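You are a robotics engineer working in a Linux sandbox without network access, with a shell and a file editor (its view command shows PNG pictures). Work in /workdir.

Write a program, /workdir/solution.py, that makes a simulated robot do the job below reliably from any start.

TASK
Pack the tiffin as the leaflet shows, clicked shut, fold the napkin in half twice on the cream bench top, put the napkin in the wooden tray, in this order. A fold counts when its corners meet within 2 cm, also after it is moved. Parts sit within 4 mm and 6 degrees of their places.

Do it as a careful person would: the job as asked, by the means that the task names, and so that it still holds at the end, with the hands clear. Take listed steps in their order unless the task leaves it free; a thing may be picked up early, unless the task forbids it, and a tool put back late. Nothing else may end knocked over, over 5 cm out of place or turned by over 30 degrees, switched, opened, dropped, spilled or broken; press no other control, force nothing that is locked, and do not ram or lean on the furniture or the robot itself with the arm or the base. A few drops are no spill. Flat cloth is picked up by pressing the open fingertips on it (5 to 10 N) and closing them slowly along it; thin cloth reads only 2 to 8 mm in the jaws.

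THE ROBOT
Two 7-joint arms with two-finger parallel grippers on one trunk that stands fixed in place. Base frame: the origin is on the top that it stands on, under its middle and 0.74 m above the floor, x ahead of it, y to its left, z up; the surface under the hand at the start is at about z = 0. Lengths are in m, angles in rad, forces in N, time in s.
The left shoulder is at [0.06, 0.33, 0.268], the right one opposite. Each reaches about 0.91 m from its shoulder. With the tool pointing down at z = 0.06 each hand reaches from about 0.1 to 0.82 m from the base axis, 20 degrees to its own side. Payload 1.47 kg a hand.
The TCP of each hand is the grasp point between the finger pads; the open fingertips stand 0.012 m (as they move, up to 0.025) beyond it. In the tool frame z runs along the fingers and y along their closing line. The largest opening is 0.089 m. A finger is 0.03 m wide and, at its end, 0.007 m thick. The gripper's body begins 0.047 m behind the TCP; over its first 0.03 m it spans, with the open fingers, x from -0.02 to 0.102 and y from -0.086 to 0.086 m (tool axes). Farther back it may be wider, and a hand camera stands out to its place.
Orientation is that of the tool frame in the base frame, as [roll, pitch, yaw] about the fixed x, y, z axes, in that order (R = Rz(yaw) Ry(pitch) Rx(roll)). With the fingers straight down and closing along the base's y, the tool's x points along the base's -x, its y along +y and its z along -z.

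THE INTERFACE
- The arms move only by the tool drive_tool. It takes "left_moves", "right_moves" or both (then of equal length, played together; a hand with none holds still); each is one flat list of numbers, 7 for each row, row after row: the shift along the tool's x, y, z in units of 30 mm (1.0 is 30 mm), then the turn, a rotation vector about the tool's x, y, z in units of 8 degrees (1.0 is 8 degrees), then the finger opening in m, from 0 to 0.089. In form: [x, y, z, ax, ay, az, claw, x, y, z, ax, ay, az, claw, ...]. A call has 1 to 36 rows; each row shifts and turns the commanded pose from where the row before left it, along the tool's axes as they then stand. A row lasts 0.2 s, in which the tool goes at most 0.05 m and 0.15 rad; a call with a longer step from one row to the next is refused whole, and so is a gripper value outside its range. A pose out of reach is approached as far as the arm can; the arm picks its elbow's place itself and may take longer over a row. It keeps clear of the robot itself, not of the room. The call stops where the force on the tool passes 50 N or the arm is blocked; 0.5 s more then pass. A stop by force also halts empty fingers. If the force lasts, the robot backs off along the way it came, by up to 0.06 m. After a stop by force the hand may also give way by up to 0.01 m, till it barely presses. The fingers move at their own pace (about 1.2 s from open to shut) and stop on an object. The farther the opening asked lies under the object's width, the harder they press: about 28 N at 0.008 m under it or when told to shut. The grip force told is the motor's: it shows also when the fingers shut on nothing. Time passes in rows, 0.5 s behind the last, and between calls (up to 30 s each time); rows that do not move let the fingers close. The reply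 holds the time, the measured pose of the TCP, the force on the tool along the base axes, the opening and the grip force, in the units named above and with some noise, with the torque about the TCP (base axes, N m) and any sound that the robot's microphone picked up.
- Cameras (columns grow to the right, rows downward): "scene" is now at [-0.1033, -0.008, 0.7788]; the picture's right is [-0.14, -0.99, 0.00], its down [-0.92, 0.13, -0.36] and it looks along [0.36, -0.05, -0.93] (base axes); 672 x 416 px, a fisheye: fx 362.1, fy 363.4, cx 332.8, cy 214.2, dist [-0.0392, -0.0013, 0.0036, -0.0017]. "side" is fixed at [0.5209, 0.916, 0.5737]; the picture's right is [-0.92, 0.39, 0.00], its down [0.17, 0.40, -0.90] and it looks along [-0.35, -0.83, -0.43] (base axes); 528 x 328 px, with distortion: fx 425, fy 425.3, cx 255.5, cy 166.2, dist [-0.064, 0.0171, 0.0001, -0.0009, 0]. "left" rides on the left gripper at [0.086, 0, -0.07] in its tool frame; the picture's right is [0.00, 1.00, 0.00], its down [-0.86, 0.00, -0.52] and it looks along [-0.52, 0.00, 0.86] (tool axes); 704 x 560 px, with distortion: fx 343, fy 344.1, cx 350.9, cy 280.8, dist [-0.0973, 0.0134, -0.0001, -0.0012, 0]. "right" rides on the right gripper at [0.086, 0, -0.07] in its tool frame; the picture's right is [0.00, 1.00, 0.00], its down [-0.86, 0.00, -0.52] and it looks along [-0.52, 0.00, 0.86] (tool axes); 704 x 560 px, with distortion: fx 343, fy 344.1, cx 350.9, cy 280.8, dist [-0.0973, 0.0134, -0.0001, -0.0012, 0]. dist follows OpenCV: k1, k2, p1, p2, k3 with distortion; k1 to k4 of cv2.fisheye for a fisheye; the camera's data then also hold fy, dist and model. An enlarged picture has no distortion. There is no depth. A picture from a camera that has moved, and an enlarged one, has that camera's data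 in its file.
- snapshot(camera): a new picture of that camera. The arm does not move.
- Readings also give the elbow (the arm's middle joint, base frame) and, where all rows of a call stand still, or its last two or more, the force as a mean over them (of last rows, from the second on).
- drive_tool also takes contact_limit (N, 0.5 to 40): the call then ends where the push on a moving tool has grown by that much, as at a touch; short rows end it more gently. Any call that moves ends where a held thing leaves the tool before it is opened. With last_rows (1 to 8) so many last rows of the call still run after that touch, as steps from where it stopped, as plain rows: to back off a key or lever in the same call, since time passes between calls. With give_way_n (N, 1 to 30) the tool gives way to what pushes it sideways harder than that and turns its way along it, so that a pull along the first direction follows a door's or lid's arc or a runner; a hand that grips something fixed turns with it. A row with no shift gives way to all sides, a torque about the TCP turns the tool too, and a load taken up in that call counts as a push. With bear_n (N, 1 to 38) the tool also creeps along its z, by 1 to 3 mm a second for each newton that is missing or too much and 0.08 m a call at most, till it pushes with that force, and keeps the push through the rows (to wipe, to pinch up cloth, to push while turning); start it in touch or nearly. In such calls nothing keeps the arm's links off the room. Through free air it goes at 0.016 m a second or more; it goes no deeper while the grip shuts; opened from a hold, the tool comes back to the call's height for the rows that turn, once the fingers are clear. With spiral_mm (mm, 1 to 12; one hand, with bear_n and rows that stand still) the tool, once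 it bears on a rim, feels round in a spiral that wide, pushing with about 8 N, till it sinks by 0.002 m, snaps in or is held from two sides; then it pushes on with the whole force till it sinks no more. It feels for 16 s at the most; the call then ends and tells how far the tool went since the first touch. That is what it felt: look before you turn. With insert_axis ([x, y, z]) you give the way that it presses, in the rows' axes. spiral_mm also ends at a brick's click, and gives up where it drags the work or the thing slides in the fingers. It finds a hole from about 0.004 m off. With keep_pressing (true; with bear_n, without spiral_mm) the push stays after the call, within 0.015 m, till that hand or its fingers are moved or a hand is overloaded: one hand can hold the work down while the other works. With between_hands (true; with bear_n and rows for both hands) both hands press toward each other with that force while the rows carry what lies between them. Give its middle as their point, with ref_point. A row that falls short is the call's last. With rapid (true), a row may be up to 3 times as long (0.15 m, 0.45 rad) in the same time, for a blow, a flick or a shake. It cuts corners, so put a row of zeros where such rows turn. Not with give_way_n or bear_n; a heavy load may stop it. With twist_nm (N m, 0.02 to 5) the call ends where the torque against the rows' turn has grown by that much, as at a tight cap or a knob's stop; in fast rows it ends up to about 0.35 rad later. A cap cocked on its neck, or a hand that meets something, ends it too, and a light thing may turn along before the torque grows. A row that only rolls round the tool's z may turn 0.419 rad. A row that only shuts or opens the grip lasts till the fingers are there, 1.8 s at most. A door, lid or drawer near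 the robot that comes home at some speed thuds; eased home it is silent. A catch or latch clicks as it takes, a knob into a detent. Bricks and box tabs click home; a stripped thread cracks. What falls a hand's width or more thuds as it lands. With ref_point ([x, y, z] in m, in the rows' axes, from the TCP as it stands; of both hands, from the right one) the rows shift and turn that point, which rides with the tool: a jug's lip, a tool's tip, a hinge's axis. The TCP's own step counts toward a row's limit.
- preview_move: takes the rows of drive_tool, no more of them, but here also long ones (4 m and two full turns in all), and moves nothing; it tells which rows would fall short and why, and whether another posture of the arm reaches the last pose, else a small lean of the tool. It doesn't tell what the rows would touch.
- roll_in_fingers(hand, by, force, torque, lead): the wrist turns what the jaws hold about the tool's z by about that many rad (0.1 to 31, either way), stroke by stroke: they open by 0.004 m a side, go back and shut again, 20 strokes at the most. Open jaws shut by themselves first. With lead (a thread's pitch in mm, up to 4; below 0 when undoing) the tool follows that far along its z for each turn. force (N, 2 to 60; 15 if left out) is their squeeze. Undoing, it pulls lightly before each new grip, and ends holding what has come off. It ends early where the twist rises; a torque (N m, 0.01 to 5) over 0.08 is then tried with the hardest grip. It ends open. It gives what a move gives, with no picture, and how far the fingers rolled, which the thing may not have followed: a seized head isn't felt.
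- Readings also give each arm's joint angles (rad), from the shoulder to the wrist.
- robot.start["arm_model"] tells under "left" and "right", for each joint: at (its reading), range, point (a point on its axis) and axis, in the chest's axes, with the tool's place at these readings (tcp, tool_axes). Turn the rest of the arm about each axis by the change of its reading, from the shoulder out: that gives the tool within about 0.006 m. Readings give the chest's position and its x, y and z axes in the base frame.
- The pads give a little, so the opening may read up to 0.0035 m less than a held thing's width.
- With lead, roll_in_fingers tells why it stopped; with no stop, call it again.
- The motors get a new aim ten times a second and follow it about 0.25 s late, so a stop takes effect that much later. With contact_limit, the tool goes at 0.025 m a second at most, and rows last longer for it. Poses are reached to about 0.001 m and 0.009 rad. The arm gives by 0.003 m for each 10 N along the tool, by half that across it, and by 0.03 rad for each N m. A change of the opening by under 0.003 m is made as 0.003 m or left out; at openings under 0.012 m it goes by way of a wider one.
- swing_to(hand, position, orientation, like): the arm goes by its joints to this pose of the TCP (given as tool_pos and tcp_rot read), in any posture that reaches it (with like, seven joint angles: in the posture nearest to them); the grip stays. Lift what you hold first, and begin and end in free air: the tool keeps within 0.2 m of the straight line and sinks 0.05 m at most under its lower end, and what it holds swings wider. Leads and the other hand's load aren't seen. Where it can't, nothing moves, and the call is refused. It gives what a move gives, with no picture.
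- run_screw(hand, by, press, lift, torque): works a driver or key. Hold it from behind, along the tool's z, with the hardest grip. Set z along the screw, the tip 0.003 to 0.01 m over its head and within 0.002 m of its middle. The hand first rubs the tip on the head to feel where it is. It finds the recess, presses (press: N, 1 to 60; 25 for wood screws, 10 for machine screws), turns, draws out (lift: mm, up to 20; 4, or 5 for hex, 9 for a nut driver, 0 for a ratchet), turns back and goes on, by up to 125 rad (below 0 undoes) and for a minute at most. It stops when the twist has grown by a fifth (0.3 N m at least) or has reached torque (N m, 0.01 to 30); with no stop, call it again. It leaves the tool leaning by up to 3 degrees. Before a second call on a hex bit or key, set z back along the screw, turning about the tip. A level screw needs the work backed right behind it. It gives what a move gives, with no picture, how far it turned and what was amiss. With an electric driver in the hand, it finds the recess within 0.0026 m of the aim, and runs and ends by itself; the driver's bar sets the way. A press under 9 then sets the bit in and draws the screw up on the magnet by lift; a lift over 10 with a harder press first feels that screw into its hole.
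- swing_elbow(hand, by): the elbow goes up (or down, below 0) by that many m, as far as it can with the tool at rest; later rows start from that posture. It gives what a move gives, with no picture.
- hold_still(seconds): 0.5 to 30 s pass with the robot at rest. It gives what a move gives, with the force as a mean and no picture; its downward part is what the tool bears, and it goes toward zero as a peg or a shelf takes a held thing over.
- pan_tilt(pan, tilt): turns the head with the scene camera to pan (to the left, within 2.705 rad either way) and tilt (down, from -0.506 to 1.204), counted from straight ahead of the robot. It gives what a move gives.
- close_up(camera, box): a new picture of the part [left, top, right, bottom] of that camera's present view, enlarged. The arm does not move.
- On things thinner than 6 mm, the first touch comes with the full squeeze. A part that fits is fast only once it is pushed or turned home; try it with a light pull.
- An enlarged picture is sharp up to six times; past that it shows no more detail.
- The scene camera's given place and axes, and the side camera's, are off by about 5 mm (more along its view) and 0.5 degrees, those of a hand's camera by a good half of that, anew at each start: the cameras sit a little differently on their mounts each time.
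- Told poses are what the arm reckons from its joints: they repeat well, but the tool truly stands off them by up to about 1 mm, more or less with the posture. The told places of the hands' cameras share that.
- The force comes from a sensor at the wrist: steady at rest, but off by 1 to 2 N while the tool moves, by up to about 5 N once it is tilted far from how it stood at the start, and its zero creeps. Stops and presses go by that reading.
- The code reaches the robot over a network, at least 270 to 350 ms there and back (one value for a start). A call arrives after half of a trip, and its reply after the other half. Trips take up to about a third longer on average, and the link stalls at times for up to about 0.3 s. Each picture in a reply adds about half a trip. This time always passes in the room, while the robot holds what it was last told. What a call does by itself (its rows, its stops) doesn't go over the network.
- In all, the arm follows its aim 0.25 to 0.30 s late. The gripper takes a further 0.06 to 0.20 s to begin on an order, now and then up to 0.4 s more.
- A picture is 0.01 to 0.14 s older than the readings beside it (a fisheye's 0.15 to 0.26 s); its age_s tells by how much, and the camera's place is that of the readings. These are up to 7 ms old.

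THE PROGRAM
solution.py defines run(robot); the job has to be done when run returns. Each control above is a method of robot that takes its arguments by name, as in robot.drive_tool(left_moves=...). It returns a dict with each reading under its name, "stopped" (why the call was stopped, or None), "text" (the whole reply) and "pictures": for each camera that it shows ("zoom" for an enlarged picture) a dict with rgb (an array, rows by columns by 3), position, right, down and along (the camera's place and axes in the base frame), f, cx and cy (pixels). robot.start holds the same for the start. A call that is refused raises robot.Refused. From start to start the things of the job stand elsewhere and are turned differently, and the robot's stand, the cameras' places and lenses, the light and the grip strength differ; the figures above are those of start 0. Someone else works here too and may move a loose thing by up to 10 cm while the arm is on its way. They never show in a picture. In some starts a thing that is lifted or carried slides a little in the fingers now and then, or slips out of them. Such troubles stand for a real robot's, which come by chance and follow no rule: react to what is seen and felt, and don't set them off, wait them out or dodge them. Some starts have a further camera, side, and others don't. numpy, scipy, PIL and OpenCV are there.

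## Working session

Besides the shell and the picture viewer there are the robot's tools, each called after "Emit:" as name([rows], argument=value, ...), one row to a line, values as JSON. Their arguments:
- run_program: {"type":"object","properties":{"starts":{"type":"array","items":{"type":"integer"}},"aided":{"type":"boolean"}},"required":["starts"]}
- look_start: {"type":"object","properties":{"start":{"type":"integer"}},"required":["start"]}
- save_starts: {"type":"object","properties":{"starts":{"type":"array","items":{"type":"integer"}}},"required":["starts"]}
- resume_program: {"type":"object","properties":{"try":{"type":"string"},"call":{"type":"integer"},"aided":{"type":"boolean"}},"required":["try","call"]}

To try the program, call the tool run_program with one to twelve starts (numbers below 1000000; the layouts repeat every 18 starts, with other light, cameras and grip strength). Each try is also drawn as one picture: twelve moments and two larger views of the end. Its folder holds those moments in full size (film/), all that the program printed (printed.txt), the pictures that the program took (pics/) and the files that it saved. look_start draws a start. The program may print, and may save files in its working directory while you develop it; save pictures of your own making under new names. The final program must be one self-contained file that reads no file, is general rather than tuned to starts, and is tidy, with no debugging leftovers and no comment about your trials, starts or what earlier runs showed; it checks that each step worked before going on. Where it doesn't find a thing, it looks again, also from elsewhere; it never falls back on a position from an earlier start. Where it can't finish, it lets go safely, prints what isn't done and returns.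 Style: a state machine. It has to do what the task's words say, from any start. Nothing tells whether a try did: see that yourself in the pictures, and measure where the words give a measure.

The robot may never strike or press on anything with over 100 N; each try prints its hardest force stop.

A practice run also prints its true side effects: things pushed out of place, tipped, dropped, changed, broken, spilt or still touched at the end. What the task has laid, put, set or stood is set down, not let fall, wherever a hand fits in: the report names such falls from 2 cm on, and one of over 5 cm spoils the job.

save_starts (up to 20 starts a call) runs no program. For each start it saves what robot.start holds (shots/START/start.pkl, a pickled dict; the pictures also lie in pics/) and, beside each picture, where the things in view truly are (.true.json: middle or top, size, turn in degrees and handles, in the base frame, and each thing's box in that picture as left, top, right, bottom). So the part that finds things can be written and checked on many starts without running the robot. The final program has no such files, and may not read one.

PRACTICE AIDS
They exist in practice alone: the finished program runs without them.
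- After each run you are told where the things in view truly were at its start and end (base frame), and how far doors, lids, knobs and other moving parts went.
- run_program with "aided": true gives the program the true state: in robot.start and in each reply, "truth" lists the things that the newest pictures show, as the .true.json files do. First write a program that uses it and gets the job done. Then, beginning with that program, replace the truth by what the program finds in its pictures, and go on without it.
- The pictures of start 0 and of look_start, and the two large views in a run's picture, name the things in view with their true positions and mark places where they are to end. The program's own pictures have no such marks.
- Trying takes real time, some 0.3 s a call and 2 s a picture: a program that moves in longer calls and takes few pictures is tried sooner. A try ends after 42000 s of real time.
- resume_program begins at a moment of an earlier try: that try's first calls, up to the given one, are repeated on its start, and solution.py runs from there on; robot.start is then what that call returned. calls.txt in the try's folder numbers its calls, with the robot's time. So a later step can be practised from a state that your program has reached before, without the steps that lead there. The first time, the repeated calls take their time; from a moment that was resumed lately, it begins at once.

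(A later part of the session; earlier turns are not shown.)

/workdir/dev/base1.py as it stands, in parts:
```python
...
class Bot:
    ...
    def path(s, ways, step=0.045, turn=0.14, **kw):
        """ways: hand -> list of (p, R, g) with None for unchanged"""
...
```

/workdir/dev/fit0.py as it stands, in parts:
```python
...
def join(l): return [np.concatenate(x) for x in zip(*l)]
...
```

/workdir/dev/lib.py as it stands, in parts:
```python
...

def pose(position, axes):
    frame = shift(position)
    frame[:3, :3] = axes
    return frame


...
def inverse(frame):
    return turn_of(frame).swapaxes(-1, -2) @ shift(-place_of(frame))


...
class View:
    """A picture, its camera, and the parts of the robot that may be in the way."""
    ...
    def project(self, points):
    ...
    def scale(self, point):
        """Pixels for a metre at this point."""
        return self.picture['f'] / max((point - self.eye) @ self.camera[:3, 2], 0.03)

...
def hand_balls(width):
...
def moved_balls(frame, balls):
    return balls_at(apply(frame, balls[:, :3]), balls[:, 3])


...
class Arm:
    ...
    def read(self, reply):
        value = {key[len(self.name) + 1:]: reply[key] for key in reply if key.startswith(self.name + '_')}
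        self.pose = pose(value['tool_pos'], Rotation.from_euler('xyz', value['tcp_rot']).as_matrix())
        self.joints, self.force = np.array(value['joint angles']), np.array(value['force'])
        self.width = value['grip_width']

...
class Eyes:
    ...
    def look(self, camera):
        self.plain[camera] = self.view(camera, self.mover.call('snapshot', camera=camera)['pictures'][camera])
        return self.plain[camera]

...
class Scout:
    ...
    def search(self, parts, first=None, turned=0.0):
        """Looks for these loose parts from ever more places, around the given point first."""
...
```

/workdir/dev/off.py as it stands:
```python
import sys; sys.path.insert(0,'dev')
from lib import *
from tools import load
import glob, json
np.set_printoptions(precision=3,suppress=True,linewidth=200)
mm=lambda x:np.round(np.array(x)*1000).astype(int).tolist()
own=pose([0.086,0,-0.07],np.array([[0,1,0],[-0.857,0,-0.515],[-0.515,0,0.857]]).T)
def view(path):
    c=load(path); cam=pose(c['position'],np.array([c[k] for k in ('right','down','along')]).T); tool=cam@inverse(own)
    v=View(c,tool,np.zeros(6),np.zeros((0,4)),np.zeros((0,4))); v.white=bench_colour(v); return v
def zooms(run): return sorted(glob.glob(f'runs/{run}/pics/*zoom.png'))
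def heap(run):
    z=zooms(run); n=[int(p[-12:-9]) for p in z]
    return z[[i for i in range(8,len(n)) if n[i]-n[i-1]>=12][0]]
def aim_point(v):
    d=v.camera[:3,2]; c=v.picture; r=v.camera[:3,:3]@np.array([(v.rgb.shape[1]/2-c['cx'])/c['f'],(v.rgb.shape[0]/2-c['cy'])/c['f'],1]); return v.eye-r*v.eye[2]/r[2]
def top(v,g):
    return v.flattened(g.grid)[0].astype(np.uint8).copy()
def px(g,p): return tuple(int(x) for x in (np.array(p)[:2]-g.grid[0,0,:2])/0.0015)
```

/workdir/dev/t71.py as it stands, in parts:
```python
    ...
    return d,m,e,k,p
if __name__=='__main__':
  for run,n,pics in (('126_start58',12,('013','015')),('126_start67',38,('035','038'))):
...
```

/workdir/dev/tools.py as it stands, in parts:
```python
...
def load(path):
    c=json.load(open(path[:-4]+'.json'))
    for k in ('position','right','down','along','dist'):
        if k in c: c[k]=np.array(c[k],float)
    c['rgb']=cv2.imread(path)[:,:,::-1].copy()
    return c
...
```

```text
pack: the fingers met something on the way to the pickle lid
pack: the fingers met something on the way to the pickle lid
pack: it slipped out of the fingers
pack: it slipped out of the fingers
pack: it slipped out of the fingers
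pack: the cover is no longer where it was
pack: the cover is no longer where it was
pack: the cover is no longer where it was
pack: the cover is no longer where it was
pack: it slipped out of the fingers
pack: it slipped out of the fingers
pack: the spoon is not to be seen
pack: the spoon is not to be seen
pack: the spoon is not to be seen
pack: the spoon is not to be seen
Not done: folding the napkin, putting the napkin in the tray

start 147: the program ran to its end; ended at 1345 s after 714 calls; force stops 1, the hardest at 50 N; side effects: tiffin salt lid on the floor; picture: runs/134_start147/film.png
truly, at the start (base frame, m): tiffin carrier middle [0.334, 0.198, 0.077], turned -71.0 degrees; yellow tin middle [0.467, 0.535, 0.029], turned -90.0 degrees; green tin middle [0.467, 0.415, 0.029], turned -90.0 degrees; red tin middle [0.35, 0.535, 0.029], turned -90.0 degrees; pickle pot middle [0.26, 0.572, 0.022], turned -90.0 degrees; steel cover middle [0.35, 0.415, 0.022], turned -90.0 degrees; tiffin spoon middle [0.209, 0.57, 0.066], turned -90.0 degrees; salt pot middle [0.26, 0.508, 0.027], turned -90.0 degrees; pickle lid middle [0.26, 0.445, 0.016], turned 90.0 degrees; carrying handle middle [0.138, 0.514, 0.007], turned -94.0 degrees; salt lid middle [0.26, 0.377, 0.016], turned 90.0 degrees; napkin middle [0.355, 0.02, 0.015], its own corners [[0.338, -0.031, 0.001], [0.256, 0.022, 0.03], [0.313, 0.161, 0.019], [0.499, -0.002, 0.0]], 39% lying open; cream bench top top [0.332, 0.125, 0.0], turned 90.0 degrees; napkin tray top [0.329, -0.225, 0.005], turned -90.0 degrees; leaflet middle [0.591, 0.011, 0.133], turned -92.0 degrees; red tape gun middle [0.241, 0.939, 0.029], turned 10.0 degrees
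truly, at the end (base frame, m): 
pack: it slipped out of the fingers
pack: it slipped out of the fingers
pack: it slipped out of the fingers
pack: the yellow tin is no longer where it was
pack: the yellow tin is no longer where it was
pack: it slipped out of the fingers
pack: it slipped out of the fingers
pack: it slipped out of the fingers
pack: the red tin is no longer where it was
pack: the red tin is no longer where it was
pack: it slipped out of the fingers
pack: it slipped out of the fingers
pack: it slipped out of the fingers
pack: the salt pot is not to be seen
pack: the salt pot is not to be seen
pack: the salt pot is not to be seen
pack: it slipped out of the fingers
pack: it slipped out of the fingers
pack: it slipped out of the fingers
pack: the salt lid is no longer where it was
pack: the salt lid is no longer where it was
pack: the salt lid is no longer where it was
pack: the salt lid is no longer where it was
pack: it slipped out of the fingers
pack: the pickle lid is no longer where it was
pack: the pickle lid is no longer where it was
pack: the pickle lid is no longer where it was
pack: the pickle lid is no longer where it was
pack: it slipped out of the fingers
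pack: the cover is no longer where it was
pack: the cover is no longer where it was
pack: the cover is no longer where it was
pack: the cover is no longer where it was
pack: the fingers met something on the way to the handle
pack: it slipped out of the fingers
pack: it slipped out of the fingers
pack: the fingers met something on the way to the handle
pack: the fingers met something on the way to the handle
Traceback (most recent call last):
  File "solution.py", line 2857, in run
    else: job = Job(robot); hook(job, robot); job.run(job.survey)
                                              ~~~~~~~^^^^^^^^^^^^
  File "solution.py", line 2731, in run
    following = state(failures.get(state, 0))
  File "solution.py", line 2665, in park
    self.packer.park()
    ~~~~~~~~~~~~~~~~^^
  File "solution.py", line 2077, in park
    scout, start, seat = self.scout, self.scout.carrier, self.scout.seated['handle']
                                                         ~~~~~~~~~~~~~~~~~^^^^^^^^^^
KeyError: 'handle'

start 148: the program ran to its end; ended at 1367 s after 699 calls; force stops 0; side effects: none; picture: runs/134_start148/film.png
truly, at the start (base frame, m): tiffin carrier middle [0.328, 0.012, 0.077], turned 55.0 degrees; yellow tin middle [0.467, 0.335, 0.029], turned -90.0 degrees; green tin middle [0.467, 0.215, 0.029], turned -90.0 degrees; red tin middle [0.35, 0.335, 0.029], turned -90.0 degrees; pickle pot middle [0.26, 0.372, 0.022], turned -90.0 degrees; steel cover middle [0.35, 0.215, 0.022], turned -90.0 degrees; tiffin spoon middle [0.209, 0.37, 0.066], turned -90.0 degrees; salt pot middle [0.26, 0.308, 0.027], turned -90.0 degrees; pickle lid middle [0.26, 0.245, 0.016], turned 90.0 degrees; carrying handle middle [0.113, 0.197, 0.007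], turned -28.0 degrees; salt lid middle [0.26, 0.177, 0.016], turned 90.0 degrees; napkin middle [0.356, -0.179, 0.015], its own corners [[0.338, -0.231, 0.001], [0.256, -0.178, 0.03], [0.315, -0.034, 0.006], [0.497, -0.199, 0.0]], 40% lying open; cream bench top top [0.332, -0.075, 0.0], turned 90.0 degrees; napkin tray top [0.312, -0.454, 0.005], turned -92.0 degrees; yellow chopping board middle [0.352, 0.275, 0.023], turned -90.0 degrees; leaflet middle [0.592, -0.15, 0.133], turned -95.0 degrees
truly, at the end (base frame, m): tiffin carrier middle [0.334, 0.038, 0.077], turned 59.0 degrees; yellow tin middle [0.378, 0.146, 0.029], turned -48.0 degrees; green tin middle [0.45, 0.176, 0.048], turned -85.0 degrees; red tin middle [0.348, 0.245, 0.045], turned -178.0 degrees; pickle pot middle [0.34, 0.265, 0.034], turned -118.0 degrees; steel cover middle [0.369, 0.219, 0.022], turned -108.0 degrees; tiffin spoon middle [0.209, 0.37, 0.066], turned -90.0 degrees; salt pot middle [0.317, 0.119, 0.018], turned -180.0 degrees; pickle lid middle [0.252, 0.244, 0.016], turned 89.0 degrees; carrying handle middle [0.236, 0.212, 0.025], turned 24.0 degrees; salt lid middle [0.252, 0.171, 0.016], turned 88.0 degrees; napkin middle [0.356, -0.179, 0.014], its own corners [[0.338, -0.231, 0.001], [0.256, -0.178, 0.03], [0.313, -0.035, 0.001], [0.497, -0.199, 0.0]], 40% lying open; cream bench top top [0.332, -0.075, 0.0], turned 90.0 degrees; napkin tray top [0.312, -0.454, 0.005], turned -92.0 degrees
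truly, parts that move: brown carton right bottom flap turns from 90 (shut) to 0 (open) degrees: -0 at the start, -0 to -0 on the way, -0 at the end
pack: it slipped out of the fingers
pack: it slipped out of the fingers
pack: the yellow tin is no longer where it was
pack: the yellow tin is no longer where it was
pack: the yellow tin is no longer where it was
pack: it slipped out of the fingers
pack: it slipped out of the fingers
pack: the red tin is no longer where it was
pack: the red tin is not to be seen
pack: the red tin is not to be seen
pack: the red tin is not to be seen
pack: the red tin is not to be seen
pack: it slipped out of the fingers
pack: the fingers met something on the way to the salt pot
pack: the fingers met something on the way to the salt pot
pack: the fingers met something on the way to the salt pot
pack: the fingers met something on the way to the salt pot
pack: it slipped out of the fingers
pack: the pickle pot is no longer where it was
pack: the pickle pot is no longer where it was
pack: the pickle pot is no longer where it was
pack: the pickle pot is no longer where it was
pack: the fingers met something on the way to the salt lid
pack: the fingers did not get the salt lid
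pack: the fingers did not get the salt lid
pack: the fingers met something on the way to the salt lid
pack: the salt lid is no longer where it was
pack: the pickle lid is no longer where it was
pack: the fingers met something on the way to the pickle lid
pack: it slipped out of the fingers
pack: the fingers met something on the way to the pickle lid
pack: the pickle lid is no longer where it was
pack: the cover is no longer where it was
pack: the cover is no longer where it was
pack: the cover is no longer where it was
pack: the cover is no longer where it was
pack: the cover is no longer where it was
pack: it slipped out of the fingers
pack: the handle is no longer where it was
pack: the handle is no longer where it was
pack: the handle is no longer where it was
Not done: packing the tiffin, folding the napkin, putting the napkin in the tray

start 149: the program ran to its end; ended at 1269 s after 655 calls; force stops 0; side effects: tiffin pickle on the floor; picture: runs/134_start149/film.png
truly, at the start (base frame, m): tiffin carrier middle [0.271, 0.188, 0.077], turned -104.0 degrees; yellow tin middle [0.459, 0.515, 0.029], turned -94.0 degrees; green tin middle [0.451, 0.395, 0.029], turned -94.0 degrees; red tin middle [0.343, 0.523, 0.029], turned -94.0 degrees; pickle pot middle [0.255, 0.566, 0.022], turned -94.0 degrees; steel cover middle [0.334, 0.403, 0.022], turned -94.0 degrees; tiffin spoon middle [0.204, 0.568, 0.066], turned -94.0 degrees; salt pot middle [0.251, 0.502, 0.027], turned -94.0 degrees; pickle lid middle [0.246, 0.44, 0.016], turned 86.0 degrees; carrying handle middle [0.153, 0.507, 0.014], turned 143.0 degrees; salt lid middle [0.242, 0.372, 0.016], turned 86.0 degrees; napkin middle [0.356, 0.021, 0.014], its own corners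 [[0.338, -0.031, 0.001], [0.256, 0.022, 0.03], [0.314, 0.165, 0.01], [0.506, -0.016, 0.003]], 42% lying open; cream bench top top [0.332, 0.125, 0.0], turned 90.0 degrees; napkin tray top [0.326, -0.224, 0.005], turned -88.0 degrees; leaflet middle [0.615, 0.078, 0.133], turned -91.0 degrees; red tape gun middle [0.241, 0.939, 0.029], turned 10.0 degrees
truly, at the end (base frame, m): tiffin carrier middle [0.29, 0.255, 0.077], turned -144.0 degrees; yellow tin middle [0.453, 0.447, 0.029], turned -110.0 degrees; green tin middle [0.422, -0.025, 0.021], turned 41.0 degrees; red tin middle [0.361, 0.457, 0.029], turned -8.0 degrees; pickle pot middle [0.535, 0.661, -0.722], turned 141.0 degrees; steel cover middle [0.31, 0.37, 0.022], turned -96.0 degrees; tiffin spoon middle [0.205, 0.568, 0.066], turned -94.0 degrees; salt pot middle [0.259, 0.462, 0.027], turned -92.0 degrees; pickle lid middle [0.35, 0.312, 0.009], turned -120.0 degrees; carrying handle middle [0.155, 0.488, 0.029], turned 176.0 degrees; salt lid middle [0.175, 0.337, 0.012], turned 121.0 degrees; napkin middle [0.354, 0.016, 0.013], its own corners [[0.338, -0.031, 0.001], [0.256, 0.021, 0.029], [0.316, 0.167, 0.001], [0.497, -0.036, 0.005]], 43% lying open; cream bench top top [0.332, 0.125, 0.0], turned 90.0 degrees; napkin tray top [0.326, -0.224, 0.005], turned -88.0 degrees; yellow chopping board middle [0.34, 0.463, 0.023], turned -94.0 degrees; leaflet middle [0.615, 0.078, 0.133], turned -91.0 degrees
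pack: it slipped out of the fingers
pack: the yellow tin is no longer where it was
pack: the yellow tin is no longer where it was
pack: the yellow tin is no longer where it was
pack: the yellow tin is no longer where it was
pack: it slipped out of the fingers
pack: it slipped out of the fingers
pack: it slipped out of the fingers
pack: it slipped out of the fingers
pack: it slipped out of the fingers
pack: the salt pot is no longer where it was
pack: the salt pot is no longer where it was
pack: the salt pot is no longer where it was
pack: the salt pot is no longer where it was
pack: it slipped out of the fingers
pack: the pickle pot is not to be seen
pack: the pickle pot is not to be seen
pack: the pickle pot is not to be seen
pack: the pickle pot is not to be seen
pack: the fingers met something on the way to the salt lid
pack: the fingers met something on the way to the salt lid
pack: the fingers met something on the way to the salt lid
pack: it slipped out of the fingers
pack: the hands find no way to move the salt lid
pack: the fingers met something on the way to the pickle lid
pack: the fingers met something on the way to the pickle lid
pack: the fingers met something on the way to the pickle lid
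pack: it slipped out of the fingers
pack: the fingers met something on the way to the pickle lid
pack: the fingers met something on the way to the cover
pack: the fingers met something on the way to the cover
pack: the fingers met something on the way to the cover
pack: the fingers met something on the way to the cover
pack: it slipped out of the fingers
pack: it slipped out of the fingers
pack: the hands find no way to move the handle
pack: the hands find no way to move the handle
pack: the hands find no way to move the handle
pack: the hands find no way to move the handle
Traceback (most recent call last):
  File "solution.py", line 2857, in run
    else: job = Job(robot); hook(job, robot); job.run(job.survey)
                                              ~~~~~~~^^^^^^^^^^^^
  File "solution.py", line 2731, in run
    following = state(failures.get(state, 0))
  File "solution.py", line 2665, in park
    self.packer.park()
    ~~~~~~~~~~~~~~~~^^
  File "solution.py", line 2077, in park
    scout, start, seat = self.scout, self.scout.carrier, self.scout.seated['handle']
                                                         ~~~~~~~~~~~~~~~~~^^^^^^^^^^
KeyError: 'handle'

start 151: the program ran to its end; ended at 1316 s after 702 calls; force stops 0; side effects: none; picture: runs/134_start151/film.png
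truly, at the start (base frame, m): tiffin carrier middle [0.37, 0.217, 0.077], turned 174.0 degrees; yellow tin middle [0.467, 0.535, 0.029], turned -90.0 degrees; green tin middle [0.466, 0.392, 0.029], turned 170.0 degrees; red tin middle [0.35, 0.535, 0.029], turned -90.0 degrees; pickle pot middle [0.26, 0.572, 0.022], turned -90.0 degrees; steel cover middle [0.35, 0.415, 0.022], turned -90.0 degrees; tiffin spoon middle [0.209, 0.57, 0.066], turned -90.0 degrees; salt pot middle [0.26, 0.508, 0.027], turned -90.0 degrees; pickle lid middle [0.26, 0.445, 0.016], turned 90.0 degrees; carrying handle middle [0.105, 0.463, 0.007], turned -61.0 degrees; salt lid middle [0.236, 0.345, 0.014], turned 68.0 degrees; napkin middle [0.356, 0.02, 0.014], its own corners [[0.338, -0.031, 0.001], [0.256, 0.022, 0.03], [0.316, 0.167, 0.002], [0.502, -0.007, 0.0]], 41% lying open; cream bench top top [0.332, 0.125, 0.0], turned 90.0 degrees; napkin tray top [0.332, -0.26, 0.005], turned -90.0 degrees; leaflet middle [0.598, 0.063, 0.133], turned -93.0 degrees; red tape gun middle [0.241, 0.939, 0.029], turned 10.0 degrees
truly, at the end (base frame, m): tiffin carrier middle [0.38, 0.258, 0.077], turned 145.0 degrees; yellow tin middle [0.346, 0.313, 0.039], turned 12.0 degrees; green tin middle [0.445, 0.263, 0.028], turned 129.0 degrees; red tin middle [0.428, 0.397, 0.029], turned -70.0 degrees; pickle pot middle [0.326, 0.381, 0.022], turned -100.0 degrees; steel cover middle [0.391, 0.327, 0.05], turned -83.0 degrees; tiffin spoon middle [0.209, 0.57, 0.066], turned -90.0 degrees; salt pot middle [0.378, 0.458, 0.027], turned -105.0 degrees; pickle lid middle [0.315, 0.469, 0.016], turned -69.0 degrees; carrying handle middle [0.43, 0.42, 0.056], turned -115.0 degrees; salt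 lid middle [0.399, 0.337, 0.013], turned -139.0 degrees; napkin middle [0.356, 0.021, 0.014], its own corners [[0.338, -0.031, 0.001], [0.256, 0.022, 0.03], [0.314, 0.166, 0.001], [0.502, -0.007, 0.0]], 41% lying open; cream bench top top [0.332, 0.125, 0.0], turned 90.0 degrees; napkin tray top [0.332, -0.26, 0.005], turned -90.0 degrees; yellow chopping board middle [0.352, 0.475, 0.023], turned -90.0 degrees; yellow t-shirt middle [0.63, 0.579, 0.032], its own corners (two of the hem, then the upper outer ends) [[0.551, 0.575, 0.001], [0.623, 0.583, 0.001], [0.679, 0.481, 0.001], [0.575, 0.656, 0.001]], the middle of its top edge [0.714, 0.556, 0.005], 21% lying open
pack: it slipped out of the fingers
pack: the yellow tin is not to be seen
pack: the yellow tin is not to be seen
pack: the yellow tin is not to be seen
pack: the yellow tin is not to be seen
pack: it slipped out of the fingers
pack: it slipped out of the fingers
pack: the red tin is no longer where it was
pack: the red tin is no longer where it was
pack: the red tin is no longer where it was
pack: the red tin is no longer where it was
pack: the red tin is no longer where it was
pack: the salt pot is no longer where it was
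pack: it slipped out of the fingers
pack: the fingers did not get the salt pot
pack: the fingers met something on the way to the salt pot
pack: the fingers met something on the way to the salt pot
pack: it slipped out of the fingers
pack: the pickle pot is no longer where it was
pack: the pickle pot is no longer where it was
pack: the pickle pot is no longer where it was
pack: the pickle pot is no longer where it was
pack: it slipped out of the fingers
pack: the salt lid is no longer where it was
pack: the salt lid is no longer where it was
pack: the salt lid is no longer where it was
pack: the salt lid is no longer where it was
pack: it slipped out of the fingers
pack: it slipped out of the fingers
pack: the cover is no longer where it was
pack: it slipped out of the fingers
pack: the cover is no longer where it was
pack: the cover is no longer where it was
pack: the cover is no longer where it was
pack: it slipped out of the fingers
pack: the handle is no longer where it was
pack: the handle is no longer where it was
pack: the handle is no longer where it was
pack: the handle is no longer where it was
Traceback (most recent call last):
  File "solution.py", line 2857, in run
    else: job = Job(robot); hook(job, robot); job.run(job.survey)
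                                              ~~~~~~~^^^^^^^^^^^^
  File "solution.py", line 2731, in run
    following = state(failures.get(state, 0))
  File "solution.py", line 2665, in park
    self.packer.park()
    ~~~~~~~~~~~~~~~~^^
  File "solution.py", line 2077, in park
    scout, start, seat = self.scout, self.scout.carrier, self.scout.seated['handle']
                                                         ~~~~~~~~~~~~~~~~~^^^^^^^^^^
KeyError: 'handle'

start 153: the program ran to its end; ended at 1197 s after 671 calls; force stops 0; side effects: none; picture: runs/134_start153/film.png
truly, at the start (base frame, m): tiffin carrier middle [0.364, 0.214, 0.077], turned -26.0 degrees; yellow tin middle [0.469, 0.535, 0.029], turned -92.0 degrees; green tin middle [0.465, 0.415, 0.029], turned -92.0 degrees; red tin middle [0.341, 0.537, 0.029], turned 170.0 degrees; pickle pot middle [0.263, 0.578, 0.022], turned -92.0 degrees; steel cover middle [0.347, 0.408, 0.022], turned -96.0 degrees; tiffin spoon middle [0.212, 0.578, 0.066], turned -92.0 degrees; salt pot middle [0.261, 0.514, 0.027], turned -92.0 degrees; pickle lid middle [0.249, 0.455, 0.016], turned -157.0 degrees; carrying handle middle [0.094, 0.494, 0.007], turned -125.0 degrees; salt lid middle [0.257, 0.383, 0.016], turned 88.0 degrees; napkin middle [0.355, 0.021, 0.014], its own corners [[0.338, -0.031, 0.001], [0.256, 0.022, 0.03], [0.311, 0.161, 0.015], [0.498, 0.001, 0.0]], 40% lying open; cream bench top top [0.332, 0.125, 0.0], turned 90.0 degrees; napkin tray top [0.308, -0.254, 0.005], turned -102.0 degrees; leaflet middle [0.586, 0.006, 0.133], turned -89.0 degrees; red tape gun middle [0.241, 0.939, 0.029], turned 10.0 degrees
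truly, at the end (base frame, m): tiffin carrier middle [0.332, 0.223, 0.077], turned -30.0 degrees; yellow tin middle [0.436, 0.315, 0.025], turned -95.0 degrees; green tin middle [0.351, 0.262, 0.028], turned -91.0 degrees; red tin middle [0.499, 0.414, 0.029], turned -124.0 degrees; pickle pot middle [0.288, 0.574, 0.027], turned -49.0 degrees; steel cover middle [0.345, 0.404, 0.022], turned -96.0 degrees; tiffin spoon middle [0.212, 0.578, 0.066], turned -92.0 degrees; salt pot middle [0.365, 0.333, 0.018], turned 114.0 degrees; pickle lid middle [0.329, 0.35, 0.015], turned -4.0 degrees; carrying handle middle [0.427, 0.424, 0.016], turned 118.0 degrees; salt lid middle [0.317, 0.217, 0.027], turned 168.0 degrees; napkin middle [0.355, 0.021, 0.014], its own corners [[0.338, -0.031, 0.001], [0.256, 0.022, 0.03], [0.31, 0.162, 0.001], [0.498, 0.001, 0.0]], 40% lying open; cream bench top top [0.332, 0.125, 0.0], turned 90.0 degrees; napkin tray top [0.308, -0.254, 0.005], turned -102.0 degrees
pack: it slipped out of the fingers
pack: the yellow tin is no longer where it was
pack: the yellow tin is no longer where it was
pack: the yellow tin is no longer where it was
pack: the yellow tin is no longer where it was
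pack: it slipped out of the fingers
pack: it slipped out of the fingers
pack: the red tin is no longer where it was
pack: it slipped out of the fingers
pack: the red tin is no longer where it was
pack: the red tin is no longer where it was
pack: the red tin is no longer where it was
pack: it slipped out of the fingers
pack: the fingers met something on the way to the salt pot
pack: the fingers met something on the way to the salt pot
pack: the fingers met something on the way to the salt pot
pack: the fingers met something on the way to the salt pot
pack: it slipped out of the fingers
pack: the pickle pot is no longer where it was
pack: the pickle pot is not to be seen
pack: the pickle pot is not to be seen
pack: the pickle pot is not to be seen
pack: it slipped out of the fingers
pack: it slipped out of the fingers
pack: it slipped out of the fingers
pack: the hands find no way to move the pickle lid
pack: the hands find no way to move the pickle lid
make_room: the carrier is no longer where it was
pack: the hands find no way to move the pickle lid
make_room: the carrier is no longer where it was
pack: the hands find no way to move the pickle lid
make_room: the carrier is no longer where it was
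pack: the cover is no longer where it was
pack: the cover is not to be seen
pack: the cover is no longer where it was
pack: the cover is no longer where it was
pack: the cover is no longer where it was
pack: it slipped out of the fingers
pack: the fingers met something on the way to the handle
pack: the fingers met something on the way to the handle
pack: the fingers met something on the way to the handle
Not done: packing the tiffin, folding the napkin, putting the napkin in the tray

start 154: the program ran to its end; ended at 1206 s after 636 calls; force stops 0; side effects: none; picture: runs/134_start154/film.png
truly, at the start (base frame, m): tiffin carrier middle [0.357, 0.014, 0.077], turned -10.0 degrees; yellow tin middle [0.46, 0.382, 0.029], turned 92.0 degrees; green tin middle [0.449, 0.24, 0.029], turned 91.0 degrees; red tin middle [0.348, 0.334, 0.029], turned -89.0 degrees; pickle pot middle [0.258, 0.37, 0.022], turned -89.0 degrees; steel cover middle [0.349, 0.214, 0.022], turned -89.0 degrees; tiffin spoon middle [0.207, 0.368, 0.066], turned -89.0 degrees; salt pot middle [0.258, 0.306, 0.027], turned -89.0 degrees; pickle lid middle [0.259, 0.243, 0.016], turned 91.0 degrees; carrying handle middle [0.129, 0.197, 0.007], turned 31.0 degrees; salt lid middle [0.217, 0.157, 0.016], turned -63.0 degrees; napkin middle [0.356, -0.18, 0.014], its own corners [[0.338, -0.231, 0.001], [0.256, -0.178, 0.03], [0.312, -0.037, 0.012], [0.507, -0.213, 0.0]], 41% lying open; cream bench top top [0.332, -0.075, 0.0], turned 90.0 degrees; napkin tray top [0.308, -0.428, 0.005], turned -84.0 degrees; leaflet middle [0.599, -0.186, 0.133], turned -89.0 degrees; yellow chopping board middle [0.351, 0.274, 0.023], turned -89.0 degrees
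truly, at the end (base frame, m): tiffin carrier middle [0.336, 0.033, 0.077], turned -27.0 degrees; yellow tin middle [0.39, 0.248, 0.033], turned 104.0 degrees; green tin middle [0.632, 0.268, 0.021], turned -155.0 degrees; red tin middle [0.319, 0.15, 0.032], turned -102.0 degrees; pickle pot middle [0.319, 0.244, 0.022], turned -121.0 degrees; steel cover middle [0.362, 0.199, 0.022], turned -91.0 degrees; tiffin spoon middle [0.207, 0.368, 0.066], turned -89.0 degrees; salt pot middle [0.234, 0.294, 0.027], turned -171.0 degrees; pickle lid middle [0.257, 0.243, 0.016], turned 90.0 degrees; carrying handle middle [0.276, 0.204, 0.022], turned 53.0 degrees; salt lid middle [0.272, 0.061, 0.011], turned -144.0 degrees; napkin middle [0.356, -0.179, 0.014], its own corners [[0.338, -0.231, 0.001], [0.256, -0.178, 0.03], [0.31, -0.036, 0.001], [0.507, -0.213, 0.0]], 41% lying open; cream bench top top [0.332, -0.075, 0.0], turned 90.0 degrees; napkin tray top [0.308, -0.428, 0.005], turned -84.0 degrees; yellow chopping board middle [0.351, 0.274, 0.023], turned -89.0 degrees; yellow t-shirt middle [0.63, 0.382, 0.032], its own corners (two of the hem, then the upper outer ends) [[0.55, 0.376, 0.001], [0.623, 0.383, 0.001], [0.683, 0.287, 0.001], [0.575, 0.456, 0.001]], the middle of its top edge [0.714, 0.357, 0.005], 19% lying open
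pack: it slipped out of the fingers
pack: it slipped out of the fingers
pack: the yellow tin is no longer where it was
pack: the yellow tin is no longer where it was
pack: the yellow tin is no longer where it was
pack: it slipped out of the fingers
pack: it slipped out of the fingers
pack: it slipped out of the fingers
pack: the red tin is no longer where it was
pack: the red tin is no longer where it was
pack: the red tin is no longer where it was
pack: the red tin is no longer where it was
pack: it slipped out of the fingers
pack: the salt pot is not to be seen
pack: the salt pot is not to be seen
pack: the salt pot is not to be seen
pack: the salt pot is not to be seen
pack: it slipped out of the fingers
pack: it slipped out of the fingers
pack: it slipped out of the fingers
pack: it slipped out of the fingers
pack: the pickle lid is no longer where it was
pack: the pickle lid is no longer where it was
pack: the pickle lid is no longer where it was
pack: the pickle lid is no longer where it was
pack: the pickle lid is no longer where it was
pack: the cover is no longer where it was
pack: the cover is no longer where it was
pack: the cover is not to be seen
pack: the cover is no longer where it was
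pack: the cover is no longer where it was
pack: the handle is no longer where it was
pack: the fingers did not get the handle
pack: it slipped out of the fingers
pack: the handle is no longer where it was
pack: the handle is no longer where it was
Traceback (most recent call last):
  File "solution.py", line 2857, in run
    else: job = Job(robot); hook(job, robot); job.run(job.survey)
                                              ~~~~~~~^^^^^^^^^^^^
  File "solution.py", line 2731, in run
    following = state(failures.get(state, 0))
  File "solution.py", line 2665, in park
    self.packer.park()
    ~~~~~~~~~~~~~~~~^^
  File "solution.py", line 2077, in park
    scout, start, seat = self.scout, self.scout.carrier, self.scout.seated['handle']
                                                         ~~~~~~~~~~~~~~~~~^^^^^^^^^^
KeyError: 'handle'

start 156: the program ran to its end; ended at 1262 s after 682 calls; force stops 1, the hardest at 68 N; side effects: none; picture: runs/134_start156/film.png
truly, at the start (base frame, m): tiffin carrier middle [0.382, 0.0, 0.077], turned 0.0 degrees; yellow tin middle [0.467, 0.335, 0.029], turned -90.0 degrees; green tin middle [0.467, 0.215, 0.029], turned -90.0 degrees; red tin middle [0.35, 0.335, 0.029], turned -90.0 degrees; pickle pot middle [0.266, 0.383, 0.022], turned 99.0 degrees; steel cover middle [0.35, 0.215, 0.022], turned -90.0 degrees; tiffin spoon middle [0.209, 0.37, 0.066], turned -90.0 degrees; salt pot middle [0.24, 0.308, 0.027], turned -13.0 degrees; pickle lid middle [0.26, 0.245, 0.016], turned 90.0 degrees; carrying handle middle [0.142, 0.204, 0.011], turned -7.0 degrees; salt lid middle [0.26, 0.177, 0.016], turned 90.0 degrees; napkin middle [0.356, -0.179, 0.014], its own corners [[0.338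, -0.231, 0.001], [0.256, -0.178, 0.03], [0.315, -0.035, 0.001], [0.507, -0.215, 0.002]], 41% lying open; cream bench top top [0.332, -0.075, 0.0], turned 90.0 degrees; napkin tray top [0.326, -0.447, 0.005], turned -89.0 degrees; yellow t-shirt middle [0.63, 0.38, 0.032], its own corners (two of the hem, then the upper outer ends) [[0.551, 0.375, 0.001], [0.623, 0.383, 0.001], [0.679, 0.281, 0.001], [0.575, 0.456, 0.001]], the middle of its top edge [0.714, 0.357, 0.005], 21% lying open; yellow chopping board middle [0.352, 0.275, 0.023], turned -90.0 degrees
truly, at the end (base frame, m): tiffin carrier middle [0.411, 0.337, 0.086], turned 180.0 degrees; yellow tin middle [0.356, 0.391, 0.029], turned -144.0 degrees; green tin middle [0.538, 0.255, 0.026], turned -134.0 degrees; red tin middle [0.492, 0.414, 0.027], turned 161.0 degrees; pickle pot middle [0.272, 0.376, 0.022], turned 99.0 degrees; steel cover middle [0.287, 0.092, 0.02], turned -18.0 degrees; tiffin spoon middle [0.301, 0.291, 0.011], turned 172.0 degrees; salt pot middle [0.268, 0.322, 0.027], turned -42.0 degrees; pickle lid middle [0.285, 0.151, 0.017], turned 85.0 degrees; carrying handle middle [0.422, 0.315, 0.173], turned 180.0 degrees; salt lid middle [0.329, 0.129, 0.007], turned -139.0 degrees; napkin middle [0.357, -0.179, 0.014], its own corners [[0.338, -0.231, 0.001], [0.257, -0.178, 0.03], [0.316, -0.032, 0.001], [0.507, -0.216, 0.003]], 42% lying open; cream bench top top [0.332, -0.075, 0.0], turned 90.0 degrees; napkin tray top [0.326, -0.447, 0.005], turned -89.0 degrees
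pack: it slipped out of the fingers
pack: the yellow tin is no longer where it was
pack: the fingers met something on the way to the yellow tin
pack: the yellow tin is no longer where it was
pack: the yellow tin is no longer where it was
pack: it slipped out of the fingers
pack: it slipped out of the fingers
pack: it slipped out of the fingers
pack: it slipped out of the fingers
pack: it slipped out of the fingers
pack: the salt pot is not to be seen
pack: the salt pot is not to be seen
pack: the salt pot is not to be seen
pack: the salt pot is not to be seen
pack: it slipped out of the fingers
pack: it slipped out of the fingers
pack: it slipped out of the fingers
pack: the fingers met something on the way to the salt lid
pack: the fingers met something on the way to the salt lid
pack: the fingers met something on the way to the salt lid
pack: the fingers met something on the way to the salt lid
pack: it slipped out of the fingers
pack: it slipped out of the fingers
pack: it slipped out of the fingers
pack: the cover is no longer where it was
pack: the cover is no longer where it was
pack: the cover is no longer where it was
pack: the cover is no longer where it was
pack: it slipped out of the fingers
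pack: the fingers met something on the way to the handle
pack: a move fell short (stopped in row 2 (left hand): the force on the tool passed its limit at 68 N (the readings are from after the stop); the commanded pose is now the measured one)
pack: it slipped out of the fingers
pack: the spoon is not to be seen
pack: the spoon is not to be seen
pack: the spoon is not to be seen
pack: the spoon is not to be seen
Not done: folding the napkin, putting the napkin in the tray

start 158: the program ran to its end; ended at 1540 s after 820 calls; force stops 0; side effects: none; picture: runs/134_start158/film.png
truly, at the start (base frame, m): tiffin carrier middle [0.315, 0.199, 0.077], turned -96.0 degrees; yellow tin middle [0.464, 0.562, 0.029], turned 66.0 degrees; green tin middle [0.46, 0.387, 0.029], turned 166.0 degrees; red tin middle [0.35, 0.535, 0.029], turned -90.0 degrees; pickle pot middle [0.26, 0.572, 0.022], turned -90.0 degrees; steel cover middle [0.35, 0.415, 0.022], turned -90.0 degrees; tiffin spoon middle [0.209, 0.57, 0.066], turned -90.0 degrees; salt pot middle [0.26, 0.508, 0.027], turned -90.0 degrees; pickle lid middle [0.26, 0.445, 0.016], turned 90.0 degrees; carrying handle middle [0.108, 0.533, 0.007], turned -109.0 degrees; salt lid middle [0.216, 0.36, 0.016], turned 80.0 degrees; napkin middle [0.356, 0.02, 0.015], its own corners [[0.337, -0.03, 0.001], [0.256, 0.022, 0.029], [0.32, 0.128, 0.048], [0.499, 0.001, 0.0]], 39% lying open; cream bench top top [0.332, 0.125, 0.0], turned 90.0 degrees; napkin tray top [0.308, -0.24, 0.005], turned -87.0 degrees; leaflet middle [0.591, 0.025, 0.133], turned -87.0 degrees; red tape gun middle [0.241, 0.939, 0.029], turned 10.0 degrees
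truly, at the end (base frame, m): tiffin carrier middle [0.406, 0.535, 0.086], turned -179.0 degrees; yellow tin middle [0.418, 0.512, 0.034], turned 133.0 degrees; green tin middle [0.492, 0.386, 0.029], turned 108.0 degrees; red tin middle [0.489, 0.272, 0.02], turned -104.0 degrees; pickle pot middle [0.293, 0.413, 0.022], turned -77.0 degrees; steel cover middle [0.488, 0.586, 0.022], turned -87.0 degrees; tiffin spoon middle [0.225, 0.493, 0.011], turned 167.0 degrees; salt pot middle [0.14, 0.299, 0.018], turned -15.0 degrees; pickle lid middle [0.311, 0.329, 0.007], turned -102.0 degrees; carrying handle middle [0.417, 0.513, 0.173], turned 1.0 degrees; salt lid middle [0.252, 0.344, 0.014], turned 12.0 degrees; napkin middle [0.356, 0.02, 0.013], its own corners [[0.337, -0.03, 0.001], [0.256, 0.021, 0.029], [0.305, 0.162, 0.001], [0.502, 0.0, 0.0]], 42% lying open; cream bench top top [0.332, 0.125, 0.0], turned 90.0 degrees; napkin tray top [0.308, -0.24, 0.005], turned -87.0 degrees
pack: it slipped out of the fingers
pack: it slipped out of the fingers
pack: it slipped out of the fingers
pack: it slipped out of the fingers
pack: the hands find no way to move the green tin
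pack: the hands find no way to move the green tin
pack: the hands find no way to move the green tin
pack: the red tin is no longer where it was
pack: it slipped out of the fingers
pack: the red tin is not to be seen
pack: the red tin is not to be seen
pack: the red tin is not to be seen
pack: it slipped out of the fingers
pack: the salt pot is not to be seen
pack: the salt pot is not to be seen
pack: the salt pot is not to be seen
pack: the salt pot is not to be seen
pack: it slipped out of the fingers
pack: it slipped out of the fingers
pack: the arm cannot bring the salt lid there
pack: the arm cannot bring the salt lid there
pack: it slipped out of the fingers
pack: the salt lid is no longer where it was
pack: it slipped out of the fingers
pack: the pickle lid is no longer where it was
pack: it slipped out of the fingers
pack: it slipped out of the fingers
pack: the cover is no longer where it was
pack: the cover is no longer where it was
pack: the fingers met something on the way to the cover
pack: the cover is no longer where it was
pack: the cover is no longer where it was
pack: it slipped out of the fingers
pack: the fingers met something on the way to the handle
pack: it slipped out of the fingers
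pack: the spoon is not to be seen
pack: the spoon is not to be seen
pack: the spoon is not to be seen
pack: the spoon is not to be seen
Not done: folding the napkin, putting the napkin in the tray

start 161: the program ran to its end; ended at 1253 s after 653 calls; force stops 0; side effects: none; picture: runs/134_start161/film.png
truly, at the start (base frame, m): tiffin carrier middle [0.309, 0.25, 0.077], turned -102.0 degrees; yellow tin middle [0.417, 0.585, 0.029], turned -90.0 degrees; green tin middle [0.417, 0.465, 0.029], turned -90.0 degrees; red tin middle [0.307, 0.613, 0.029], turned 103.0 degrees; pickle pot middle [0.21, 0.622, 0.022], turned -90.0 degrees; steel cover middle [0.307, 0.505, 0.022], turned -91.0 degrees; tiffin spoon middle [0.159, 0.62, 0.066], turned -90.0 degrees; salt pot middle [0.206, 0.509, 0.027], turned -4.0 degrees; pickle lid middle [0.295, 0.403, 0.016], turned 152.0 degrees; carrying handle middle [0.098, 0.454, 0.012], turned -44.0 degrees; salt lid middle [0.21, 0.427, 0.016], turned 90.0 degrees; napkin middle [0.306, 0.07, 0.015], its own corners [[0.288, 0.019, 0.001], [0.206, 0.072, 0.03], [0.262, 0.203, 0.031], [0.458, 0.036, 0.003]], 39% lying open; cream bench top top [0.282, 0.175, 0.0], turned 90.0 degrees; napkin tray top [0.264, -0.183, 0.005], turned -85.0 degrees; leaflet middle [0.555, 0.062, 0.133], turned -91.0 degrees; red tape gun middle [0.191, 0.989, 0.029], turned 10.0 degrees
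truly, at the end (base frame, m): tiffin carrier middle [0.335, 0.299, 0.077], turned -124.0 degrees; yellow tin middle [0.455, 0.328, 0.02], turned -13.0 degrees; green tin middle [0.326, 0.441, 0.029], turned -90.0 degrees; red tin middle [0.401, 0.59, 0.033], turned -165.0 degrees; pickle pot middle [0.277, 0.556, 0.022], turned -28.0 degrees; steel cover middle [0.346, 0.557, 0.022], turned -85.0 degrees; tiffin spoon middle [0.159, 0.62, 0.066], turned -90.0 degrees; salt pot middle [0.225, 0.377, 0.018], turned -1.0 degrees; pickle lid middle [0.278, 0.382, 0.011], turned -175.0 degrees; carrying handle middle [0.202, 0.496, 0.016], turned -42.0 degrees; salt lid middle [0.161, 0.374, 0.007], turned 85.0 degrees; napkin middle [0.306, 0.07, 0.014], its own corners [[0.288, 0.019, 0.001], [0.206, 0.072, 0.03], [0.262, 0.214, 0.001], [0.458, 0.036, 0.003]], 41% lying open; cream bench top top [0.282, 0.175, 0.0], turned 90.0 degrees; napkin tray top [0.264, -0.183, 0.005], turned -85.0 degrees; yellow chopping board middle [0.302, 0.525, 0.023], turned -90.0 degrees; yellow t-shirt middle [0.58, 0.63, 0.032], its own corners (two of the hem, then the upper outer ends) [[0.501, 0.625, 0.001], [0.573, 0.633, 0.001], [0.629, 0.531, 0.001], [0.525, 0.706, 0.001]], the middle of its top edge [0.664, 0.607, 0.005], 21% lying open
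pack: it slipped out of the fingers
pack: the fingers met something on the way to the yellow tin
pack: the yellow tin is no longer where it was
pack: the fingers met something on the way to the yellow tin
pack: the yellow tin is no longer where it was
pack: it slipped out of the fingers
pack: it slipped out of the fingers
pack: the red tin is no longer where it was
pack: the red tin is no longer where it was
pack: the red tin is no longer where it was
pack: the red tin is no longer where it was
pack: the red tin is no longer where it was
pack: it slipped out of the fingers
pack: it slipped out of the fingers
pack: the salt pot is not to be seen
pack: the salt pot is not to be seen
pack: the salt pot is not to be seen
pack: it slipped out of the fingers
pack: it slipped out of the fingers
pack: it slipped out of the fingers
pack: the salt lid is no longer where it was
pack: the salt lid is no longer where it was
pack: the salt lid is no longer where it was
pack: the salt lid is no longer where it was
pack: the pickle lid is no longer where it was
pack: the fingers met something on the way to the pickle lid
pack: the fingers met something on the way to the pickle lid
pack: it slipped out of the fingers
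pack: the fingers met something on the way to the pickle lid
pack: the cover is no longer where it was
pack: the cover is no longer where it was
pack: the cover is no longer where it was
pack: the cover is no longer where it was
pack: the cover is no longer where it was
pack: it slipped out of the fingers
pack: a move fell short (out of reach)
pack: a move fell short (out of reach)
pack: a move fell short (out of reach)
pack: it slipped out of the fingers
Traceback (most recent call last):
  File "solution.py", line 2857, in run
    else: job = Job(robot); hook(job, robot); job.run(job.survey)
                                              ~~~~~~~^^^^^^^^^^^^
  File "solution.py", line 2731, in run
    following = state(failures.get(state, 0))
  File "solution.py", line 2665, in park
    self.packer.park()
    ~~~~~~~~~~~~~~~~^^
  File "solution.py", line 2077, in park
    scout, start, seat = self.scout, self.scout.carrier, self.scout.seated['handle']
                                                         ~~~~~~~~~~~~~~~~~^^^^^^^^^^
KeyError: 'handle'
```

```bash
cd /workdir; python3 - <<'E'
import re,glob,collections
D=collections.defaultdict(list)
for f in sorted(glob.glob('runs/134_*/log.txt')):
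    seen=set()
    for l in open(f):
        m=re.search(r'DROP (.*) row (\d+)/(\d+) from (\d+) to \[(.*?)\] foot (-?\d+) tilt (\d+)',l)
        if m:
            n=m[1]; D[n.split()[-1] if 'tin' in n or 'lid' in n else n].append((int(m[4]),int(m[7]),int(m[6]),f[14:17]))
for n,v in D.items():
    print(n,' '.join(f'{h}:{t}'+(f'(f{ft})' if ft>10 else '') for h,t,ft,s in sorted(v)))
E
grep -v STATE runs/134_start149/log.txt | sed -n '/DROP yellow/,/SKIP yellow/p' | cut -c1-130 | head -14
```

```text
tin 40:0 42:0 44:0 44:0 44:0 47:10 55:0 55:0 55:0 55:19(f37) 59:0 59:0 59:0 59:0 59:4 59:7 59:9 59:10 65:24 65:24(f19) 69:0 69:20(f29) 69:31 69:33 69:38 69:41 69:44 69:69 75:27 75:92 79:0 79:0 79:4 79:46 84:15 94:12 95:26 99:7 99:12 109:0 110:90 114:15 119:17 120:92 139:17 139:25 144:0(f29) 154:0 155:3 159:0 168:9 169:17 169:40 169:179 169:180 175:25
salt pot 45:0 45:0(f22) 45:0(f22) 45:37 45:90 45:90 45:90 45:90 55:17 73:90 73:141 88:0 88:90 105:0 115:0
pickle pot 45:0 45:0 45:0 45:0 45:0 45:38 46:90 55:0 55:0 55:33 55:33 55:63 55:90 55:180 60:30 65:20 70:90 120:14
lid 45:0 45:180 51:180 55:0 55:0 55:0 55:0 58:7 58:47 60:9 75:18 75:180 85:31 85:150 95:0 95:14 95:20 105:0 124:129 133:160 136:0 148:12 150:180 151:152 163:158 163:158 165:8 175:180 178:0 178:114 178:121
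cover 45:0 133:0 135:30(f13) 140:0 163:15 165:149 175:180(f29) 178:4
handle 22:99 35:97 35:108 35:122 45:111 55:113 57:99 72:99 76:106 95:93 103:7 130:99
spoon 57:85 57:108 58:88 59:85
177 DROP yellow tin row 4/21 from 69 to [452, 468, 50] foot -3 tilt 41 hand [451, 398, 120]
177 SETBACK pack it slipped out of the fingers
194 refit board [-1, 0, -2] 0.73
194 find yellow tin [-1, 2, -21] (0.47, 0.98)
194 plan left -120 [-1.  -0.2  0.6  2.5  0.1  0.8 -2.6]
203 confirm yellow tin None (0.2, 1.0)
203 SETBACK pack the yellow tin is no longer where it was
219 refit board [0, 0, 0] 0.74
219 find yellow tin [-1, 2, -21] (0.48, 1.0)
219 plan left 60 [-1.  -0.2  0.6  2.5  0.1  0.8  0.5]
225 confirm yellow tin [6, -6, -21] (0.42, 1.0)
227 confirm yellow tin None (0.37, 1.0)
227 SETBACK pack the yellow tin is no longer where it was
243 refit board [0, 0, 0] 0.73
```

```bash
cd /workdir && cat > dev/drops.py <<'E'
import sys; sys.path.insert(0,'dev')
from t71 import *
import re, os
def full_view(path,d,width=0.02):
    c=load(path); cam=pose(c['position'],np.array([c[k] for k in ('right','down','along')]).T); tool=cam@inverse(own)
    v=View(c,tool,d['mounts']['left'],np.vstack([moved_balls(tool,hand_balls(width)),[[0.06,0.33,z,0.051] for z in (0.03,0.08,0.13,0.18,0.23)]]),np.zeros((0,4))); v.white=d['whites']['left']; return v
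def cases(run=134):
    out=[]
    for f in sorted(glob.glob(f'runs/{run}_*/log.txt')):
        r=f.split('/')[1]; calls=[l.split() for l in open(f'runs/{r}/calls.txt')]; L=open(f).read().splitlines()
        for i,l in enumerate(L):
            m=re.search(r'^(\d+) DROP (.*) row (\d+)/(\d+) from (\d+) to (\[.*?\]) foot (-?\d+) tilt (\d+)',l)
            if not m: continue
            st=next(int(x.split()[-1]) for x in L[i:] if ' STATE ' in x)
            snaps=[int(c[0]) for c in calls if c[-1]=='snapshot' and float(c[1])>int(m[1])+1.5][:3]
            out.append(dict(run=r,name=m[2],centre=np.array(eval(m[6]))/1000,tilt=int(m[8]),st=st,pics=[f'runs/{r}/pics/{n:03d}_left.png' for n in snaps],t=int(m[1]),dt=float(calls[snaps[-1]-1][1])-int(m[1]) if snaps else 999))
    return out
def crop(v,p,r=0.07,size=150):
    c=v.project(p); h=r*v.scale(p)
    M=np.array([[size/2/h,0,size/2-c[0]*size/2/h],[0,size/2/h,size/2-c[1]*size/2/h]])
    return cv2.warpAffine(v.rgb,M,(size,size),flags=cv2.INTER_CUBIC),M
def sheet(ims,cols,path):
    ims=ims+[ims[0]*0]*(-len(ims)%cols); cv2.imwrite(path,np.vstack([np.hstack(ims[i:i+cols]) for i in range(0,len(ims),cols)])[...,::-1])
if __name__=='__main__':
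    ims=[]; C=cases()
    print(len(C),sum(c['dt']<40 for c in C))
    for i,c in enumerate(C):
        if c['tilt']>28 and c['name'] not in('handle','spoon') and c['dt']<40 and c['centre'][2]>0:
            d=pickle.load(open(f"runs/{c['run']}/st_{c['st']}.pkl",'rb')); im=crop(full_view(c['pics'][1],d),c['centre'],0.08 if 'tin' in c['name'] else 0.045,140)[0]
            cv2.putText(im,f"{i} {c['tilt']}",(2,12),0,0.45,(255,255,255)); ims.append(im)
    sheet(ims,9,'v/a.png')
E
python3 dev/drops.py
```

```text
144 124Traceback (most recent call last):
  File "/workdir/dev/drops.py", line 29, in <module>
    d=pickle.load(open(f"runs/{c['run']}/st_{c['st']}.pkl",'rb')); im=crop(full_view(c['pics'][1],d),c['centre'],0.08 if 'tin' in c['name'] else 0.045,140)[0]
                                                                           ~~~~~~~~~^^^^^^^^^^^^^^^^
  File "/workdir/dev/drops.py", line 5, in full_view
    c=load(path); cam=pose(c['position'],np.array([c[k] for k in ('right','down','along')]).T); tool=cam@inverse(own)
  File "/workdir/dev/tools.py", line 5, in load
    c=json.load(open(path[:-4]+'.json'))
                ~~~~^^^^^^^^^^^^^^^^^^^
FileNotFoundError: [Errno 2] No such file or directory: 'runs/134_start144/pics/209_left.json'
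```

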